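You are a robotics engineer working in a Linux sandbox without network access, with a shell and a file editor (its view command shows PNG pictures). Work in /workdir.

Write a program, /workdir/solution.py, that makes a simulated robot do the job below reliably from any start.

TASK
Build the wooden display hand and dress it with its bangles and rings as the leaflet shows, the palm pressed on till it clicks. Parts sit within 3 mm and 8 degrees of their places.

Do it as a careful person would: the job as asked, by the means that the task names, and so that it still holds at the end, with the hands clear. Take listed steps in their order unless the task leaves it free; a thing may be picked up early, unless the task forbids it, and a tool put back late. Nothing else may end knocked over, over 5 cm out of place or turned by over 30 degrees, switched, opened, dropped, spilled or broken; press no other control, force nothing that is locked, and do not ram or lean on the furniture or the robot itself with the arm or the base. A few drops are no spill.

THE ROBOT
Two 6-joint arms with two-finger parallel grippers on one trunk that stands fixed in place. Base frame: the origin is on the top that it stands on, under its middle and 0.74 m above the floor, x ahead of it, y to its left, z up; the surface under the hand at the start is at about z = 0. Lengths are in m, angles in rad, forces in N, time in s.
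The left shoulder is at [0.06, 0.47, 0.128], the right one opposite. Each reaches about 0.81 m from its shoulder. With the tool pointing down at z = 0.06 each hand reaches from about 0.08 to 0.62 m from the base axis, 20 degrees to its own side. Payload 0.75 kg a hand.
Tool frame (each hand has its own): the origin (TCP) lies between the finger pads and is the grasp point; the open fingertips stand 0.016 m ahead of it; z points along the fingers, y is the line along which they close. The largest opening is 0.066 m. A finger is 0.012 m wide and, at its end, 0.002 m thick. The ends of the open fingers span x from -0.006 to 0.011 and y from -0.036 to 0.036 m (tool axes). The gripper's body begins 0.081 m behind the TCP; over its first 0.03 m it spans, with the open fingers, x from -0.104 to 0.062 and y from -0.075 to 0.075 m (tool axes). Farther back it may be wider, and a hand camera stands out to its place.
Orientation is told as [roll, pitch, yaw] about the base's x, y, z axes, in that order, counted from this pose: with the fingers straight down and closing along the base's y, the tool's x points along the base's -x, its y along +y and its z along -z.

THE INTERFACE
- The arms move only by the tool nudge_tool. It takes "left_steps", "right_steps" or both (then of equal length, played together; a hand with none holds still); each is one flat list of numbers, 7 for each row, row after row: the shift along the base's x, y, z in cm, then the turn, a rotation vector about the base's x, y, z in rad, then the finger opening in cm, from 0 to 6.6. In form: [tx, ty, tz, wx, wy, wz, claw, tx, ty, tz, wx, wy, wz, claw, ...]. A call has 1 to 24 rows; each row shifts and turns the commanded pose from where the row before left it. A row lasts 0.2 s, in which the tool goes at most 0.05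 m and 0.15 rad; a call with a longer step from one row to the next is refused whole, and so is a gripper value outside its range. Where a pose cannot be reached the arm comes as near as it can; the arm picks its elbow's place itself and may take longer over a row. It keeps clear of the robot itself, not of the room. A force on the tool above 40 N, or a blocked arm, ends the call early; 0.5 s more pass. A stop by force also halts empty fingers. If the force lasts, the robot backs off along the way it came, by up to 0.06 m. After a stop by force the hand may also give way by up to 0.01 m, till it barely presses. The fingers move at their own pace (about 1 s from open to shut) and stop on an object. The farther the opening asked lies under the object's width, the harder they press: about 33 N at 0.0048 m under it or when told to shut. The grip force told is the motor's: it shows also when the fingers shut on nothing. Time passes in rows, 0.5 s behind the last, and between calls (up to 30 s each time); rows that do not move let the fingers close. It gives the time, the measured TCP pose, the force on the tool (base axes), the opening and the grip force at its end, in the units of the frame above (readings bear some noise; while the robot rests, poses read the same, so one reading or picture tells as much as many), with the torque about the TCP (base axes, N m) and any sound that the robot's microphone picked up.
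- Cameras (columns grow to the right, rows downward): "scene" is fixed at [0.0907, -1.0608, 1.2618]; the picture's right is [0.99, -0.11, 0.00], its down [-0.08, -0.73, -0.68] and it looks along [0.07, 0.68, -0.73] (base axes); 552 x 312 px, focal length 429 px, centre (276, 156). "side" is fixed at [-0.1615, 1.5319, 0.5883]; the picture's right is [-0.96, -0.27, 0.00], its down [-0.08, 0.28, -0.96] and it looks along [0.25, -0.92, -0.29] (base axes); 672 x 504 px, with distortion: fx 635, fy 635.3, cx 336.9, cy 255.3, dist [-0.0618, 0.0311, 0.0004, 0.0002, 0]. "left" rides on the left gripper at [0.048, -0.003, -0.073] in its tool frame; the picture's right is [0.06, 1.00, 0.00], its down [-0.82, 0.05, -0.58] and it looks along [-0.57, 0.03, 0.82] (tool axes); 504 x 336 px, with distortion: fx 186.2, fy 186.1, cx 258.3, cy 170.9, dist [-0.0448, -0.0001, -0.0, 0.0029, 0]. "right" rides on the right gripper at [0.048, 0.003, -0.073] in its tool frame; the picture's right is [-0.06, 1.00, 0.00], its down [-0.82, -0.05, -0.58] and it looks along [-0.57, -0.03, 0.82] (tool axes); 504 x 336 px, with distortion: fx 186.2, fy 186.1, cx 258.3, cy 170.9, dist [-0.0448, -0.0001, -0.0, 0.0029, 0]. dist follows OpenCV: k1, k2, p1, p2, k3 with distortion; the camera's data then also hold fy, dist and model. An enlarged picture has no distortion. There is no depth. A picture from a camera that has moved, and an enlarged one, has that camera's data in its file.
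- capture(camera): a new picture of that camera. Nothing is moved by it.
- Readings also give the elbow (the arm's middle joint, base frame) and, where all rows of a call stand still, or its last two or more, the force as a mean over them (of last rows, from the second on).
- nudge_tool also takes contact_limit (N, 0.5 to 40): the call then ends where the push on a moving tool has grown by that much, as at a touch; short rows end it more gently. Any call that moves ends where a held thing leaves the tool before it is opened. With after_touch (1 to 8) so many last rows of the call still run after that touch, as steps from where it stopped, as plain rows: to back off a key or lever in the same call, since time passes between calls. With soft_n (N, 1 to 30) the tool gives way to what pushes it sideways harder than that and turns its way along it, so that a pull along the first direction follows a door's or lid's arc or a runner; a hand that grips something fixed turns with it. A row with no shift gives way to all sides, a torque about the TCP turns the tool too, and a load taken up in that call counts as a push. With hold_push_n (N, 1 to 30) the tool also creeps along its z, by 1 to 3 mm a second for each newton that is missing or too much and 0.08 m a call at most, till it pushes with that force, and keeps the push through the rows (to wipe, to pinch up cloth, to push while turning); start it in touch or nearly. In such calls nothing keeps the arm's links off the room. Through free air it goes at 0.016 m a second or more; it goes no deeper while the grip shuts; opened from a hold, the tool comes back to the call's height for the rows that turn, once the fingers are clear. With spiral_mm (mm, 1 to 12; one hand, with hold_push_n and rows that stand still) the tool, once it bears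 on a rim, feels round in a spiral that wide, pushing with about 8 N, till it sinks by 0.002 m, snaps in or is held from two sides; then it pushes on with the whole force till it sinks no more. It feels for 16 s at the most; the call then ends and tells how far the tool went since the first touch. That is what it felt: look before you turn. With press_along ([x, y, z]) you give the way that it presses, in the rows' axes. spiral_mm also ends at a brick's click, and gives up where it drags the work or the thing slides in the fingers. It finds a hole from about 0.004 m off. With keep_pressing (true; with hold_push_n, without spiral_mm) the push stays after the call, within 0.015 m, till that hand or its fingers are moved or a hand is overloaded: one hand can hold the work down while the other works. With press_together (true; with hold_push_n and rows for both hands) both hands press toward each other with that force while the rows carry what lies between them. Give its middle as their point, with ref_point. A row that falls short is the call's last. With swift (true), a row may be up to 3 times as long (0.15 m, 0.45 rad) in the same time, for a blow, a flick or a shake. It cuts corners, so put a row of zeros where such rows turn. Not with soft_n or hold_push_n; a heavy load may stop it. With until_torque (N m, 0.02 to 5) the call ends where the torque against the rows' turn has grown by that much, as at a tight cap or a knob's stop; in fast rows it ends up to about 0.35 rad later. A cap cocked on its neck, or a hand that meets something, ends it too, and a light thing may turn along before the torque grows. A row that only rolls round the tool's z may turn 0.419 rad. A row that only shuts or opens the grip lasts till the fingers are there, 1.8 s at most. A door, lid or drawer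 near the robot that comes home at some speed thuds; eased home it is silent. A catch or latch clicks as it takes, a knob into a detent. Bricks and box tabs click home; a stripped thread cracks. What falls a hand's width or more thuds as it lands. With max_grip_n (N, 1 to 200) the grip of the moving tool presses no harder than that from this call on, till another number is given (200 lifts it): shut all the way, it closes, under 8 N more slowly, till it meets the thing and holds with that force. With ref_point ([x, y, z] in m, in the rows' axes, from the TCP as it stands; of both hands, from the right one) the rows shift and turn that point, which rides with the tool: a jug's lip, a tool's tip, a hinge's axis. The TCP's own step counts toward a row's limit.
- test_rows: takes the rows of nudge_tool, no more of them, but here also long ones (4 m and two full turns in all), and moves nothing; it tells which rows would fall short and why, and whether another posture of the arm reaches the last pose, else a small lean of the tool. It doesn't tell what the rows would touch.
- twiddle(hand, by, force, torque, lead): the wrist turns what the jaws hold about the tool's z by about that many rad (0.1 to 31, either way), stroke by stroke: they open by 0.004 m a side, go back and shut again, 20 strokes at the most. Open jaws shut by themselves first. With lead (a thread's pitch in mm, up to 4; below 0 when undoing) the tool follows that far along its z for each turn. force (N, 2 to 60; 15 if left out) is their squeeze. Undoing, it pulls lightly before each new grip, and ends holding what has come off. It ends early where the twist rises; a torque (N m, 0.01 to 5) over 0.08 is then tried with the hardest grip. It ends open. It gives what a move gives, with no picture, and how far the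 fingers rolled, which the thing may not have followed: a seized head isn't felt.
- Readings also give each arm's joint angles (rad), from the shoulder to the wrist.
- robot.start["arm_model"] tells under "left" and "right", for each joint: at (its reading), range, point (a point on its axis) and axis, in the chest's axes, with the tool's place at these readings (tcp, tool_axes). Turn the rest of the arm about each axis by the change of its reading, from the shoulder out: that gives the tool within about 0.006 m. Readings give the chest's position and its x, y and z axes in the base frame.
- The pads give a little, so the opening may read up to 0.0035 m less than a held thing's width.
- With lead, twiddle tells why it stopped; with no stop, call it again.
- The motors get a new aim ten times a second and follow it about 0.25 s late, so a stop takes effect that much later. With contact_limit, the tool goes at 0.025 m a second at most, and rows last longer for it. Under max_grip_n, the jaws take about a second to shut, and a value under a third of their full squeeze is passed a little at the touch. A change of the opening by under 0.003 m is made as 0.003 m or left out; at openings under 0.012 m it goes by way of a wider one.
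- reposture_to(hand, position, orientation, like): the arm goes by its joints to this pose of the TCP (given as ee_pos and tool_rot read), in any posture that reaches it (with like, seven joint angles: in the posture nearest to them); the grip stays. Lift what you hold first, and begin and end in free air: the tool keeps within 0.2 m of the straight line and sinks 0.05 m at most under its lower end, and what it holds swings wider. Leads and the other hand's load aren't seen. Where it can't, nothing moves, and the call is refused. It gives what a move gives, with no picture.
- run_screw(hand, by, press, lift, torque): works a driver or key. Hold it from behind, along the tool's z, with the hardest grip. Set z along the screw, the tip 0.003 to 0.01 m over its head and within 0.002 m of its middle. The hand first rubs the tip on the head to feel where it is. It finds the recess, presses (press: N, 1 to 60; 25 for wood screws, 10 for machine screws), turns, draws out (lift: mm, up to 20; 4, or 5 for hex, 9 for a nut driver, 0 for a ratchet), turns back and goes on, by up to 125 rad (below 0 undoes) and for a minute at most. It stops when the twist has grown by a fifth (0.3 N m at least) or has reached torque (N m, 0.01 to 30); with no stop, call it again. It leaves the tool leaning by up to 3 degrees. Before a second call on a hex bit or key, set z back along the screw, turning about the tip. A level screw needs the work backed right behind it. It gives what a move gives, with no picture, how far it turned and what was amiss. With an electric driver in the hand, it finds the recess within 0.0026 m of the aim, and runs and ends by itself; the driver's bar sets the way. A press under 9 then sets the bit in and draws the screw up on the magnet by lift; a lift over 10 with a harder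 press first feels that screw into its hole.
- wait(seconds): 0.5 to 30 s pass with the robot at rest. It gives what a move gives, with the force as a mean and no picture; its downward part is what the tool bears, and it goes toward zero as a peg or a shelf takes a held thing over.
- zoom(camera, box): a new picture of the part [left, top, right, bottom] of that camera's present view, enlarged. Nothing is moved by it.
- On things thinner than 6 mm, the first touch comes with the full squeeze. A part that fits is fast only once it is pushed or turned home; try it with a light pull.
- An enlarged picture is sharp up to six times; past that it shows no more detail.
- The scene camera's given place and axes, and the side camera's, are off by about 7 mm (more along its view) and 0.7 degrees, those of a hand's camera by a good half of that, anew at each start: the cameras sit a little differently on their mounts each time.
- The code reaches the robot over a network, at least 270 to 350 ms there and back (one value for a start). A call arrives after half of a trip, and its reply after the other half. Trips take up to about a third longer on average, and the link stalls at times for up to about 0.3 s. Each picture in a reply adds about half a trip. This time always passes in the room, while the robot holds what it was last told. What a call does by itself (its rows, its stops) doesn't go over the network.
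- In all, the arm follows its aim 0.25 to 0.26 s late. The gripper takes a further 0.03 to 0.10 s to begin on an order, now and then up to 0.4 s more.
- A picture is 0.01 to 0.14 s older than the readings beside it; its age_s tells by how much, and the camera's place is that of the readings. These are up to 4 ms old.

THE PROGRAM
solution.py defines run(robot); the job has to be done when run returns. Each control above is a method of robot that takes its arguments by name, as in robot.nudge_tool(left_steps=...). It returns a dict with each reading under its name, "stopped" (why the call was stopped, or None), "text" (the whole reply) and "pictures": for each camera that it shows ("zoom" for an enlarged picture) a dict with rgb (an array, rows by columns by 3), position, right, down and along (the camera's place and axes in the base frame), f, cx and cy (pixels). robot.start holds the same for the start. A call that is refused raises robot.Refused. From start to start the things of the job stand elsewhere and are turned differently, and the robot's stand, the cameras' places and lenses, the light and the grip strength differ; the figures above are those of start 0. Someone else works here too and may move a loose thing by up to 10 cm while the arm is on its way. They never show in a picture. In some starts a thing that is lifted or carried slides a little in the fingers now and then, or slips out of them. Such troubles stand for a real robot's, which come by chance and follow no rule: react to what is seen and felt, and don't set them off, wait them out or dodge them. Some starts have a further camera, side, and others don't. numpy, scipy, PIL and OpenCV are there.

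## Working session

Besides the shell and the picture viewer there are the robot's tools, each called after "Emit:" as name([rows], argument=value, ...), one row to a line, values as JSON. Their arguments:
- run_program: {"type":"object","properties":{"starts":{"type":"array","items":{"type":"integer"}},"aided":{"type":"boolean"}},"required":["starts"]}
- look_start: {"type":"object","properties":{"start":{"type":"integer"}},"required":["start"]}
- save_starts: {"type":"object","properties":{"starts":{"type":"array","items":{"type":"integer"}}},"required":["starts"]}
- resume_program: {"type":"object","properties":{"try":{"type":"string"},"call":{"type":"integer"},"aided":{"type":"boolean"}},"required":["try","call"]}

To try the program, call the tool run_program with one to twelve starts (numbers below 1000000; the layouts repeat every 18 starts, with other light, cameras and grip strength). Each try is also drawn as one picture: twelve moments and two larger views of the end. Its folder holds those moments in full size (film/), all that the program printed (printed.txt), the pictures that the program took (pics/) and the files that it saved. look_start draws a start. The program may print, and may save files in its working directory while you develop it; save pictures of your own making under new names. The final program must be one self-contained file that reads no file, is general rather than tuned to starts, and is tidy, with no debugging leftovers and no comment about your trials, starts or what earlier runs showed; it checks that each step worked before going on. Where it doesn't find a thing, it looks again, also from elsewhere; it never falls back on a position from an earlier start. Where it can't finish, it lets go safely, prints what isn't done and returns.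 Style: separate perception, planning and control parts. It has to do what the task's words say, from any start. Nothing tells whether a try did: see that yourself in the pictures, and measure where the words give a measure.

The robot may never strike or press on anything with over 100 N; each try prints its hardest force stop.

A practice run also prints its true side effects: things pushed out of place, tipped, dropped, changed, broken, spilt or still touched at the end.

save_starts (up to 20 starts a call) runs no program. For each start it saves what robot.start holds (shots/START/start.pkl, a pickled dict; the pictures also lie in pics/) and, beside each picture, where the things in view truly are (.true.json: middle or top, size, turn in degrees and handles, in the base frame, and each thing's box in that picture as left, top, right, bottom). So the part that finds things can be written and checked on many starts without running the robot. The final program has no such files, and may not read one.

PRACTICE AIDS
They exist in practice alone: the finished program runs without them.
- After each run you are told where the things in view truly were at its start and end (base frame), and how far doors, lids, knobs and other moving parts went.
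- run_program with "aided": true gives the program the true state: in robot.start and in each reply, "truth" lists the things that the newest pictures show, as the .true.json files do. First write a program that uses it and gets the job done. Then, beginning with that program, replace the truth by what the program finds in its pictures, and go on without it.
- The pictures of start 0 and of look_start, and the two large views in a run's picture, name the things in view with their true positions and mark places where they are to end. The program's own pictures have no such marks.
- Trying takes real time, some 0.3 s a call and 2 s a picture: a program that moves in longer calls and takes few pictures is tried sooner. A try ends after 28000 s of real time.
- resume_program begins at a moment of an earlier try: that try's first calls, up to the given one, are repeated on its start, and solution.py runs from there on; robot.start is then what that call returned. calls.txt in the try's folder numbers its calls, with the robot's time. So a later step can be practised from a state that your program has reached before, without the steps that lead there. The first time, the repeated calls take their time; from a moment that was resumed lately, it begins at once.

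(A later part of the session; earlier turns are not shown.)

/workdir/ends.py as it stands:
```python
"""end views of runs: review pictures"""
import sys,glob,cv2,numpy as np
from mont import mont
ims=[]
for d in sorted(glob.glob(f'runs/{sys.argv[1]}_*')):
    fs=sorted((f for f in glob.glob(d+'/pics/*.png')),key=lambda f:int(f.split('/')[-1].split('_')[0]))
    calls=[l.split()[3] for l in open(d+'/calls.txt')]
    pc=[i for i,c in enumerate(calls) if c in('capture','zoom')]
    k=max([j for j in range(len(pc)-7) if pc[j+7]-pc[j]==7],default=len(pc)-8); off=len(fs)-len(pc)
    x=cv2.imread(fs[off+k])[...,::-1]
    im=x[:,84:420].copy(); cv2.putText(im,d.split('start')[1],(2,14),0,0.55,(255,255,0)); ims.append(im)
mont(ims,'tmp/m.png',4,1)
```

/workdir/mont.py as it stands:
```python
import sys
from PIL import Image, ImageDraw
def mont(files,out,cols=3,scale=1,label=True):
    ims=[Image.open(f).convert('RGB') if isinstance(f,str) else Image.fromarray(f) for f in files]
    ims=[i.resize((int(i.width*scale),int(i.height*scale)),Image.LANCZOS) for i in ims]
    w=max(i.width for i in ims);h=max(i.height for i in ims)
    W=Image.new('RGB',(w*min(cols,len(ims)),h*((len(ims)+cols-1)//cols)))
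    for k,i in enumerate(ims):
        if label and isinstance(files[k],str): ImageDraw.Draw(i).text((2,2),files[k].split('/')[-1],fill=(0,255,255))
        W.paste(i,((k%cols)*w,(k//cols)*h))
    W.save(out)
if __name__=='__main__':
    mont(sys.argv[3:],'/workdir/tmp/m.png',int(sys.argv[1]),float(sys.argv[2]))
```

```bash
cd /workdir && cmp solution.py bak/solution045.py && echo same && wc solution.py && python3 ends.py 045; ls runs | tail -15
```

```text
same
  2405  13817 118676 solution.py
042_start2001
043_start237
044_start2001
045_start399
045_start407
045_start408
045_start409
045_start410
045_start411
045_start412
045_start413
045_start417
045_start418
045_start432
045_start451
```

View /workdir/tmp/m.png

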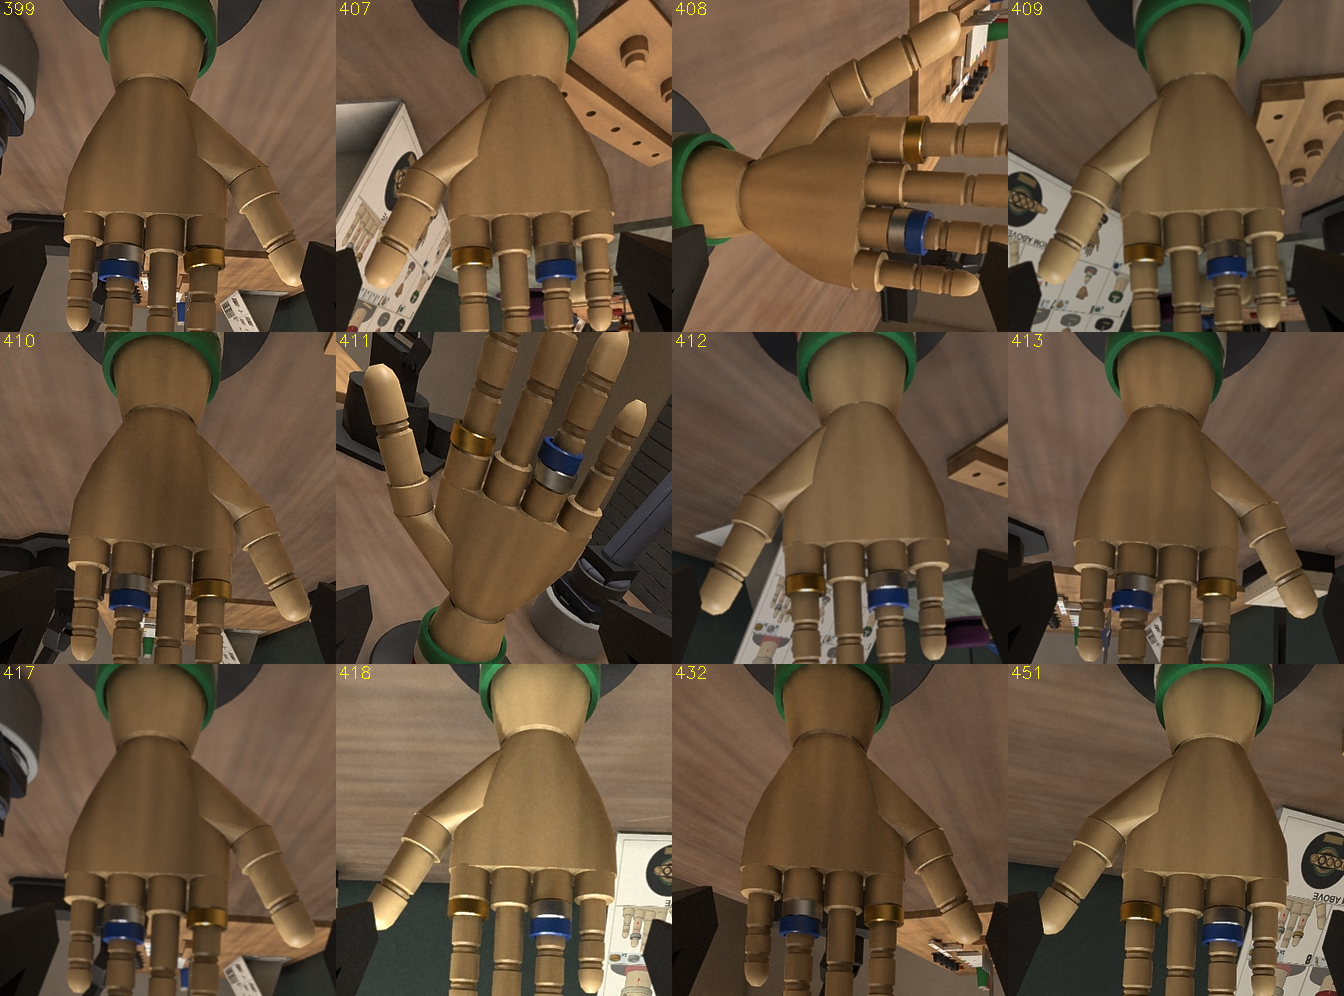

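```bash
cd /workdir; cat ends.py; cat runs/045_start409/printed.txt | head -50
```

```text
"""end views of runs: review pictures"""
import sys,glob,cv2,numpy as np
from mont import mont
ims=[]
for d in sorted(glob.glob(f'runs/{sys.argv[1]}_*')):
    fs=sorted((f for f in glob.glob(d+'/pics/*.png')),key=lambda f:int(f.split('/')[-1].split('_')[0]))
    calls=[l.split()[3] for l in open(d+'/calls.txt')]
    pc=[i for i,c in enumerate(calls) if c in('capture','zoom')]
    k=max([j for j in range(len(pc)-7) if pc[j+7]-pc[j]==7],default=len(pc)-8); off=len(fs)-len(pc)
    x=cv2.imread(fs[off+k])[...,::-1]
    im=x[:,84:420].copy(); cv2.putText(im,d.split('start')[1],(2,14),0,0.55,(255,255,0)); ims.append(im)
mont(ims,'tmp/m.png',4,1)
Fitting the palm: the palm did not go on.
Fitting the palm: the palm did not go on.
Fitting the palm: there is no room to lay the palm down.
Fitting the palm: the palm did not go on.
The display hand is built and dressed.
```

```bash
cd /workdir && cat pix.py && cat pat.py && ls runs/045_start409 && head -5 runs/045_start409/calls.txt && wc -l runs/045_start*/calls.txt && ls src && wc -l src/*
```

```text
"""pix.py RUNDIR t0 t1 [step] [scale] [cols]: the program's pictures between two times"""
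import sys,glob,cv2,numpy as np
from mont import mont
d=sys.argv[1]; t0,t1=map(float,sys.argv[2:4]); step=int(sys.argv[4]) if len(sys.argv)>4 else 1
scale=float(sys.argv[5]) if len(sys.argv)>5 else .4; cols=int(sys.argv[6]) if len(sys.argv)>6 else 7
fs=sorted((f for f in glob.glob(d+'/pics/*.png')),key=lambda f:int(f.split('/')[-1].split('_')[0]))
calls=[l.split() for l in open(d+'/calls.txt')]
pc=[c for c in calls if c[3] in('capture','zoom')]; off=len(fs)-len(pc); ims=[]
for j,c in enumerate(pc):
    if t0<=float(c[1])<=t1:
        im=cv2.resize(cv2.imread(fs[off+j])[...,::-1],(int(504*scale),int(336*scale)),interpolation=cv2.INTER_AREA).copy()
        cv2.putText(im,f'{c[0]} {float(c[1]):.0f}s',(2,12),0,0.42,(255,255,0)); ims.append(im)
print(len(ims)); mont(ims[::step],'tmp/m.png',cols,1)
import sys,glob
for d in sorted(glob.glob(f'runs/{sys.argv[1]}_*')):
    c=[l.split() for l in open(d+'/calls.txt')]
    caps=[int(x[0]) for x in c if x[3]=='capture']
    print(d[5:],len(c),len(caps),[b-a for a,b in zip(caps,caps[1:]+[len(c)])][-14:], caps[-3])
calls.txt
film
film.png
pics
printed.txt
solution.py
1 1.4 s nudge_tool
2 3.9 s nudge_tool
3 5.4 s nudge_tool
4 9.1 s nudge_tool
5 9.4 s capture
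   622 runs/045_start399/calls.txt
   616 runs/045_start407/calls.txt
   580 runs/045_start408/calls.txt
   920 runs/045_start409/calls.txt
   621 runs/045_start410/calls.txt
   640 runs/045_start411/calls.txt
   653 runs/045_start412/calls.txt
   638 runs/045_start413/calls.txt
   617 runs/045_start417/calls.txt
   615 runs/045_start418/calls.txt
   657 runs/045_start432/calls.txt
   612 runs/045_start451/calls.txt
  7791 total
10_geometry.py
20_kinematics.py
30_shapes.py
35_kit.py
40_pictures.py
45_table.py
50_belief.py
55_eyes.py
57_finder.py
60_room.py
65_plans.py
70_arm.py
75_scout.py
80_work.py
90_job.py
   112 src/10_geometry.py
    65 src/20_kinematics.py
   157 src/30_shapes.py
    46 src/35_kit.py
   214 src/40_pictures.py
    73 src/45_table.py
   179 src/50_belief.py
   108 src/55_eyes.py
   225 src/57_finder.py
   167 src/60_room.py
   262 src/65_plans.py
   248 src/70_arm.py
   155 src/75_scout.py
   210 src/80_work.py
   184 src/90_job.py
  2405 total
```

```bash
cd /workdir && cat src/8*.py src/90_job.py
```

```text
# ======================================================================================
# Control: the steps of the work
# ======================================================================================

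PAYLOAD = 7.0
SWAY = 0.012


class Work:
    """Takes parts and seats them, one hand working and the other one watching."""

    def __init__(self, scout):
        self.scout, self.hands, self.eyes = scout, scout.hands, scout.eyes
        self.arms, self.belief = scout.arms, scout.belief
        self.planner, self.origins = Planner(self.belief), {}

    def grasp(self, side, name, grasp, hold):
        belief, arm = self.belief, self.arms[side]

        def at(back):
            return belief.pose(name) @ hold @ pose(-UP * back)

        def look(margin, drift):
            belief.loosen([*belief.bearers(name), name][0], spread((drift, drift, 0.1), (0, 0, drift / 3)))
            if not self.eyes.look(side, name, margin):
                raise Trouble(f"the {name} is not where it was")

        arm.claw = max(grasp.opening, 0.045)
        self.planner.failed.append(at(0))
        self.hands.reach(side, [at(0) @ grasp.back, at(0)])
        self.scout.glance(side)
        look(0.02, 3)
        arm.claw = grasp.opening
        self.hands.line(side, at(0) @ grasp.back @ pose(UP * 0.031))
        look(0.012, 0.5)
        axis = belief.pose(side)[:3, 2]
        self.hands.settle(side, at(0) @ grasp.back @ pose(UP * 0.039), TIP, axis, 0.8 * MM, 3 * MM)
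        self.hands.line(side, at(0), 0.004, free=False)
        self.hands.settle(side, at(0), TIP, axis, MM, 1.5 * MM if name == "palm" else MM, 4)
        arm.grip(0, max_grip_n=grasp.squeeze)
        if not -0.004 < arm.opening - grasp.width < 0.002:
            arm.grip(grasp.opening)
            raise Trouble(f"the jaws did not close on the {name}")
        self.planner.failed.pop()

    def let_go(self, side, name, back=STAND_OFF):
        self.arms[side].grip(self.planner.release(side, name))
        self.hands.line(side, self.belief.pose(side) @ back, 0.008)

    def slide(self, side, grasp, start, goal):
        """Walk the foot by its rod. It is too heavy to lift, and it turns only while it slides to and fro."""
        belief, arm = self.belief, self.arms[side]
        self.hands.park(other_side(side))
        self.grasp(side, "foot", grasp, grasp.pose)
        hold, step = inverse(start) @ belief.pose(side), step_between(start, goal)
        paces, done, force = int(max(norm(step[:3]) / 0.02, norm(step[3:]) / 0.2)) + 1, 0, 4.0
        try:
            for beat in range(2 * paces + 2):
                keeping_up = arm.opening < grasp.width + 0.002
                done += keeping_up
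                sway = pose((0, SWAY * (-1) ** beat * (done <= paces), 0))
                force = self.hands.drag(side, stepped(start, step * min(done / paces, 1)) @ sway @ hold, PAYLOAD, force)
                if done > paces or arm.opening < grasp.width - 0.001:
                    break
        finally:
            arm.bear(np.zeros(3))
            belief.put("foot", None, levelled(belief.pose(side) @ inverse(hold)), spread((6, 6, 0.3), (0.2, 0.2, 5)))
            arm.friction.doubt_aim(spread(2, 0.5))
            self.let_go(side, "foot", grasp.back)

    def take(self, side, name, grasp, hold):
        self.grasp(side, name, grasp, hold)
        self.origins[name] = self.belief.parents[name], self.belief.locals[name]
        self.belief.hang(name, side, spread(1.2, 2.5), TIP)
        if self.entered(name):
            return
        self.hands.shift(side, UP * 0.024, 0.004, rest=0, free=False)
        self.hands.shift(side, UP * 0.035)
        self.feel(side, name)
        self.eyes.look(side, name)

    def feel(self, side, name):
        if not self.arms[side].holds():
            raise Trouble(f"the {name} has slipped out of the jaws")

    def lay_down(self, side, name):
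        """Lay a held part on a free spot of the table."""
        if self.entered(name):
            rise = SEATS[name].entry + HOVER - self.height(name)
            self.hands.shift(side, self.seat_axis(name) * rise, 0.004, free=False)
        goal = self.planner.laying(side, name)
        if goal is None:
            raise Trouble(f"there is no room to lay the {name} down")
        self.hands.reach(side, [shifted(goal, UP * 0.05), goal])
        self.hands.line(side, goal, 0.004, free=False)
        self.belief.hang(name, None, spread((4, 4, 2), 4))
        self.let_go(side, name)

    def seat_axis(self, name):
        return (self.belief.pose(SEATS[name].bearer) @ SEATS[name].pose)[:3, 2]

    def height(self, name):
        return seat_offset(self.belief, name)[0][2]

    def aside(self, name):
        return norm(seat_offset(self.belief, name)[0][:2])

    def entered(self, name):
        play = 0.01 if name in BANGLES else 0.005
        return -0.005 < self.height(name) < SEATS[name].entry - 0.0025 and self.aside(name) < play

    def sight(self, side, name):
        """Look at a held part and its bearer with both cameras; if need be, allow for a slip of either."""
        belief, seat = self.belief, SEATS[name]
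        self.feel(side, name)
        belief.loosen(name, spread(0.5, 0.7), TIP)
        for slip in (2, 5, 0):
            mouth = apply(belief.pose(seat.bearer) @ seat.lifted(seat.entry), seat.nose)
            points = np.vstack([apply(belief.pose(name), KIT[name].skin), mouth, mouth - UP * 0.02])
            pictures = [self.eyes.picture(camera, points, 0.015) for camera in (other_side(side), side)]
            part = stand = False
            for picture in pictures:
                stand |= self.eyes.follow_stand(picture, seat.stand)
                part |= self.eyes.confirm(picture, name)
            self.eyes.accept(name, self.eyes.fit(pictures[0], name), 0.7)
            if part and (stand or self.entered(name)):
                return
            if part:
                belief.loosen("foot", spread((slip, slip, 0.2), (0.1, 0.1, slip)))
            else:
                belief.loosen(name, spread(slip, 1.5 * slip), TIP)
        raise Trouble(f"the {seat.bearer if part else name} could not be made out")

    def fit(self, side, name):
        """Carry a held part to its bearer, thread it on, lower it and let go."""
        belief, seat, hands = self.belief, SEATS[name], self.hands
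        if self.entered(name):
            turn = pose((0, 0, 0), rz(heading((inverse(seat.pose) @ belief.between(seat.bearer, name))[:3, 0])))
        else:
            _, turn = self.planner.seating(side, name, belief.between(name, side), self.arms[side].opening, 0.0)
        if turn is None:
            raise Trouble(f"the {name} cannot be seated as it is held")

        def at(height):
            return belief.pose(seat.bearer) @ seat.lifted(height) @ turn @ belief.between(name, side)

        mouth = belief.pose(seat.bearer) @ seat.lifted(seat.entry) @ pose(seat.nose)
        poses = [at(seat.entry + HOVER), at(seat.release), at(seat.release) @ STAND_OFF]
        if not self.entered(name):
            hands.reach(side, poses)
        self.scout.watch(side, mouth[:3, 3], mouth[:3, 2], poses)
        belief.loosen(name, spread(1.5, 2), TIP)
        self.sight(side, name)
        self.thread(side, name, at, mouth[:3, :3])
        self.lower(side, name, at)
        belief.hang(name, seat.bearer, spread(1.5, 2))
        self.let_go(side, name)

    def thread(self, side, name, at, axes):
        """Dip the part's leading end onto its bearer until the cameras show that it has gone on."""
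        seat, hands = SEATS[name], self.hands
        for attempt in range(7):
            if self.entered(name):
                return
            hands.line(side, at(seat.entry + 0.007), 0.003 if attempt else 0.006, free=not attempt)
            self.sight(side, name)
            nose = apply(self.belief.between(side, name), seat.nose)
            hands.dip(side, at(seat.entry), nose, axes[:, 2], 0.004, 0.0055)
            self.sight(side, name)
            if not self.entered(name) and self.aside(name) < 0.0023:
                hands.wiggle(side, axes)
                self.sight(side, name)
        if not self.entered(name):
            raise Trouble(f"the {name} did not go on")

    def lower(self, side, name, at):
        release, stalls = SEATS[name].release, 0
        while (height := self.height(name)) > release + 0.001 and stalls < 2:
            goal = at(height - 0.025 if height > release + 0.03 else release - 0.002)
            self.hands.line(side, goal, 0.0035, free=False)
            self.sight(side, name)
            stalls += self.height(name) > height - 0.0015

    def press(self, name, point, force):
        """Push on a point of a part with the shut fingertips, until it clicks or with this force."""
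        belief = self.belief
        if (choice := self.planner.pressing(name, point)) is None:
            raise Trouble(f"no hand can press on the {name}")
        side, hold = choice
        arm, axis = self.arms[side], belief.pose(name)[:3, 2]

        def at(height):
            return belief.pose(name) @ shifted(hold, UP * height)

        arm.claw = 0.04
        self.hands.reach(side, [at(0.04), at(0)])
        self.eyes.look(side, name)
        arm.grip(0, max_grip_n=200)
        self.hands.line(side, at(0.006), 0.006)
        self.hands.settle(side, at(0.005), TIP, axis, MM, 2.5 * MM)
        start, clicks = arm.aim, arm.clicks
        for depth in np.arange(0.012, 0.012 + force / 700, 0.005):
            stopped = arm.send([shifted(start, -axis * d) for d in (depth - 0.0025, depth)])
            if arm.clicks > clicks or stopped or arm.force @ axis > force + 4:
                break
        arm.send([stepped(arm.aim, step_between(arm.aim, start) * share) for share in np.linspace(0.2, 1, 5)])
        self.hands.line(side, at(0.045), 0.008)
        arm.claw = OPEN


# ======================================================================================
# Control: the job
# ======================================================================================

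COVERED = ("wrist", *BANGLES, "silver ring")
REVIEW_AFTER = ("little", "blue ring")


class Job:
    """The leaflet's steps in their order, each one checked and, if need be, done again."""

    def __init__(self, robot):
        self.arms = {}
        for side in ("left", "right"):
            self.arms[side] = Arm(robot, side, self.arms)
        self.troubles = (Trouble, robot.Refused)
        self.belief = Belief(self.arms)
        self.hands, self.eyes = Hands(self.arms, self.belief), Eyes(robot, self.arms, self.belief)
        self.scout = Scout(self.hands, self.eyes)
        self.work = Work(self.scout)
        self.done, self.pushes, self.clicked = [], dict.fromkeys(SEATS, 0), False
        for side in self.arms:
            self.eyes.find_jaws(Picture(robot.start["pictures"][side], side + " camera"), side)

    def run(self):
        for side in self.arms:
            self.hands.shift(side, UP * 0.05, 0.03)
            self.hands.park(side)
        self.scout.survey()
        self.stand_foot()
        for name in SEATS:
            self.mount(name)
            if name in REVIEW_AFTER:
                self.review()
        if not self.clicked:
            print("The palm sits down on the wrist after several presses, but its click was not heard.")

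    def stand_foot(self):
        """Slide and turn the foot to where the arms reach all of the seats."""
        planner, plan = FootPlanner(self.belief), None
        self.scout.make_sure_of("foot")
        for _ in range(6):
            rating, goal = plan = plan or planner.place()
            if planner.rehearse(levelled(self.belief.pose("foot"))) >= rating or not (stroke := planner.stroke(goal)):
                return
            try:
                self.work.slide(*stroke)
            except self.troubles as trouble:
                print(f"Moving the foot: {trouble}.")
                plan = None
            self.hands.withdraw(stroke[0])
            self.scout.settle_doubts()
            self.scout.make_sure_of("foot")

    def home(self, name):
        """Whether a part is down on its seat. Each push that it has had makes up for a little doubt."""
        (_, _, height), lean = seat_offset(self.belief, name)
        pushes = self.pushes[name]
        if self.belief.parents[name] != SEATS[name].bearer:
            return False
        if name == "palm":
            return height < 5 * MM and (self.clicked or pushes > 3)
        return height < ((0.8 if name in DIGITS else 1.6) + 0.7 * pushes) * MM and lean < (5 + 2 * pushes) * DEG

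    def mount(self, name):
        unsure, tries_held = False, 0
        for _ in range(12):
            try:
                if unsure:
                    self.recover(name)
                if self.home(name):
                    break
                tries_held = tries_held + 1 if self.belief.root(name) else 0
                if tries_held == 2:
                    self.work.lay_down(self.belief.root(name), name)
                else:
                    self.advance(name)
                    unsure = False
            except self.troubles as trouble:
                print(f"Fitting the {name}: {trouble}.")
                unsure = True
        else:
            raise Trouble(f"the {name} could not be fitted")
        self.done.append(name)

    def advance(self, name):
        """Do what a part needs next, and see that it is then on its bearer."""
        belief, work, watchers = self.belief, self.work, []
        clicks = sum(arm.clicks for arm in self.arms.values())
        try:
            if belief.parents[name] == SEATS[name].bearer and name in PRESS_POINTS:
                work.press(name, PRESS_POINTS[name], 33 if name == "palm" else 12)
            else:
                side = belief.root(name) or self.fetch(name)
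                work.fit(side, name)
                watchers.append(other_side(side))
        finally:
            self.clicked |= name == "palm" and sum(arm.clicks for arm in self.arms.values()) > clicks
        if not self.scout.on_bearer(name, watchers):
            raise Trouble(f"it does not show on the {SEATS[name].bearer}")
        self.pushes[name] += 1

    def fetch(self, name):
        """Take a part so that it can be seated, and return the side. If need be, it is first laid elsewhere."""
        work, planner = self.work, self.work.planner
        if name == "palm" and not planner.fetching(name)[1]:
            self.stand_foot()
        for _ in range(3):
            direct = planner.fetching(name)[1]
            if not (choice := direct or planner.taking(name)):
                break
            side, grasp, hold = choice
            work.take(side, name, grasp, hold)
            if direct:
                return side
            work.lay_down(side, name)
            self.recover(name)
        raise Trouble(f"no hand can take the {name} and seat it")

    def recover(self, name):
        """Bring the hands clear and find out where a part has got to."""
        belief, scout = self.belief, self.scout
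        dropped = side = belief.root(name)
        if side:
            self.arms[side].grip(0)
            if self.arms[side].holds():
                if not self.work.entered(name):
                    self.hands.shift(side, UP * 0.03, 0.005, free=False)
                belief.loosen(name, spread(2, 3), TIP)
                return
            belief.hang(name, None, spread(0, 0))
            self.arms[side].grip(0.03)
        for side in self.arms:
            self.hands.withdraw(side)
        scout.settle_doubts()
        last = belief.middle(name)
        if self.work.aside(name) < 0.03 and scout.on_bearer(name):
            return
        if dropped:
            belief.put(name, *self.work.origins[name], spread(1, 1))
        for stand in belief.bearers(name)[:1]:
            scout.make_sure_of(stand)
        if not scout.still_there(name):
            scout.find_fallen(name, last)

    def review(self):
        """Look over what is built so far, and fit again what has come out of place. Covered parts cannot have."""
        for side in self.arms:
            self.hands.park(side)
        doubtful, across = [name for name in self.done if name not in COVERED], self.belief.pose("palm")[:3, 0]
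        for side in self.scout.views(self.belief.middle("palm"),
                                     lambda way: 4 * abs(way[2] - 0.35) + 2 * abs(way @ across), 3, 0.09):
            doubtful = [name for name in doubtful
                        if not (self.scout.finder.on_bearer(side, name, SEATS[name]) and self.home(name))]
            if not doubtful:
                return
        for name in doubtful:
            if not (self.scout.on_bearer(name) and self.home(name)):
                print(f"The {name} is no longer in its place.")
                self.done.remove(name)
                self.recover(name)
                self.mount(name)

    def leave(self):
        """Lay down what is still held and bring the hands clear."""
        for side in sorted(self.arms, key=lambda side: not self.belief.resting_on(side)):
            try:
                for name in self.belief.resting_on(side):
                    self.work.lay_down(side, name)
                self.hands.withdraw(side)
                self.hands.park(side)
            except self.troubles as trouble:
                print(f"Clearing the {side} hand: {trouble}.")


def run(robot):
    job = Job(robot)
    try:
        job.run()
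    except job.troubles as trouble:
        print(f"Stopping: {trouble}.")
    job.leave()
    left = [name for name in SEATS if name not in job.done]
    print("Not done: " + ", ".join(left) + "." if left else "The display hand is built and dressed.")
```

```bash
cd /workdir && python3 pix.py runs/045_start409 0 2000 6 0.36 8
```

```text
363
```

View /workdir/runs/045_start409/film.png

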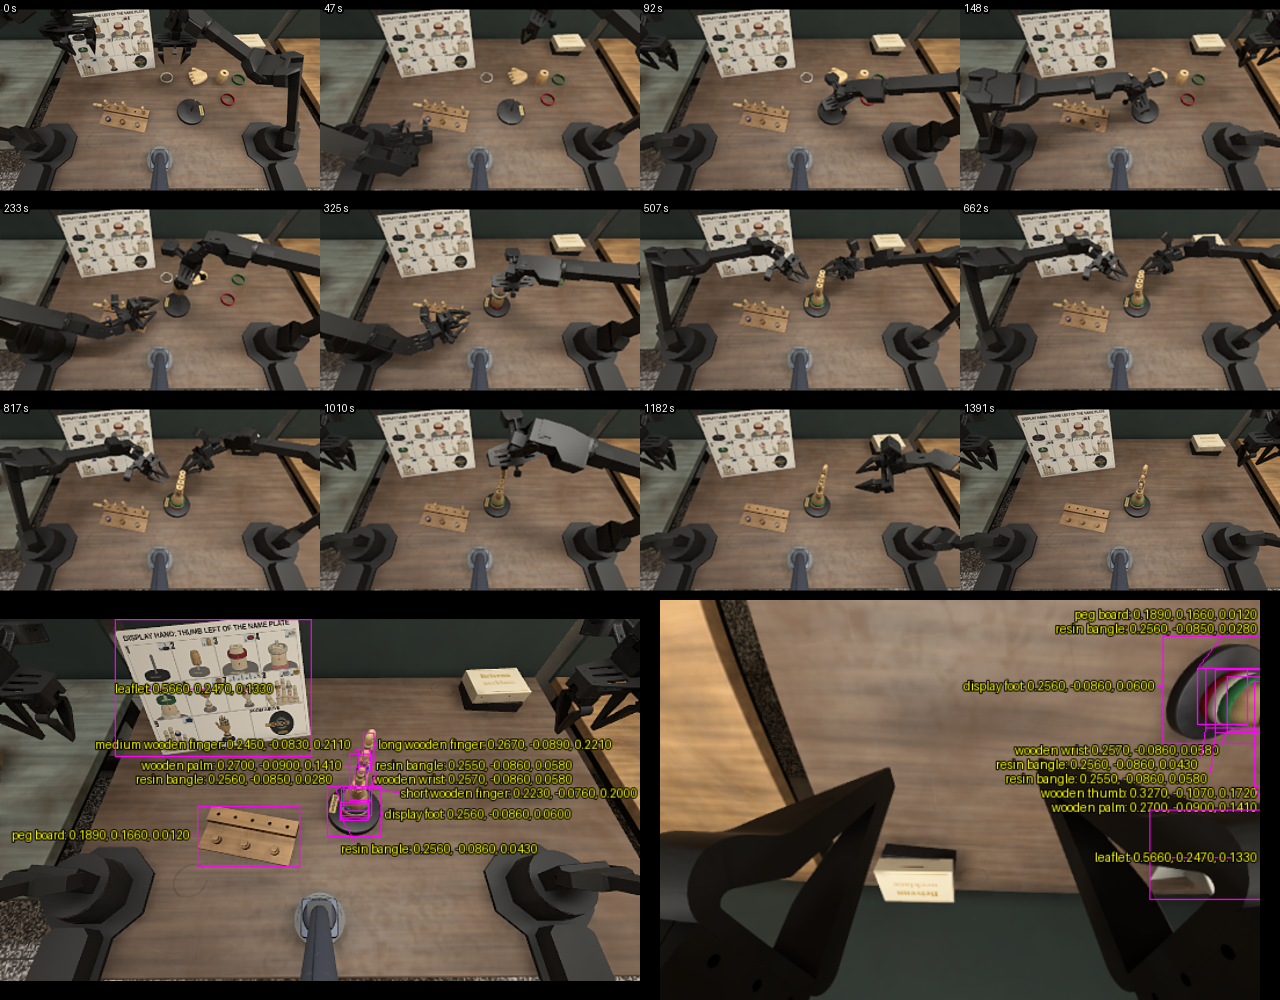

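```bash
cd /workdir && python3 pix.py runs/045_start409 455 520 1 0.5 5
```

```text
20
```

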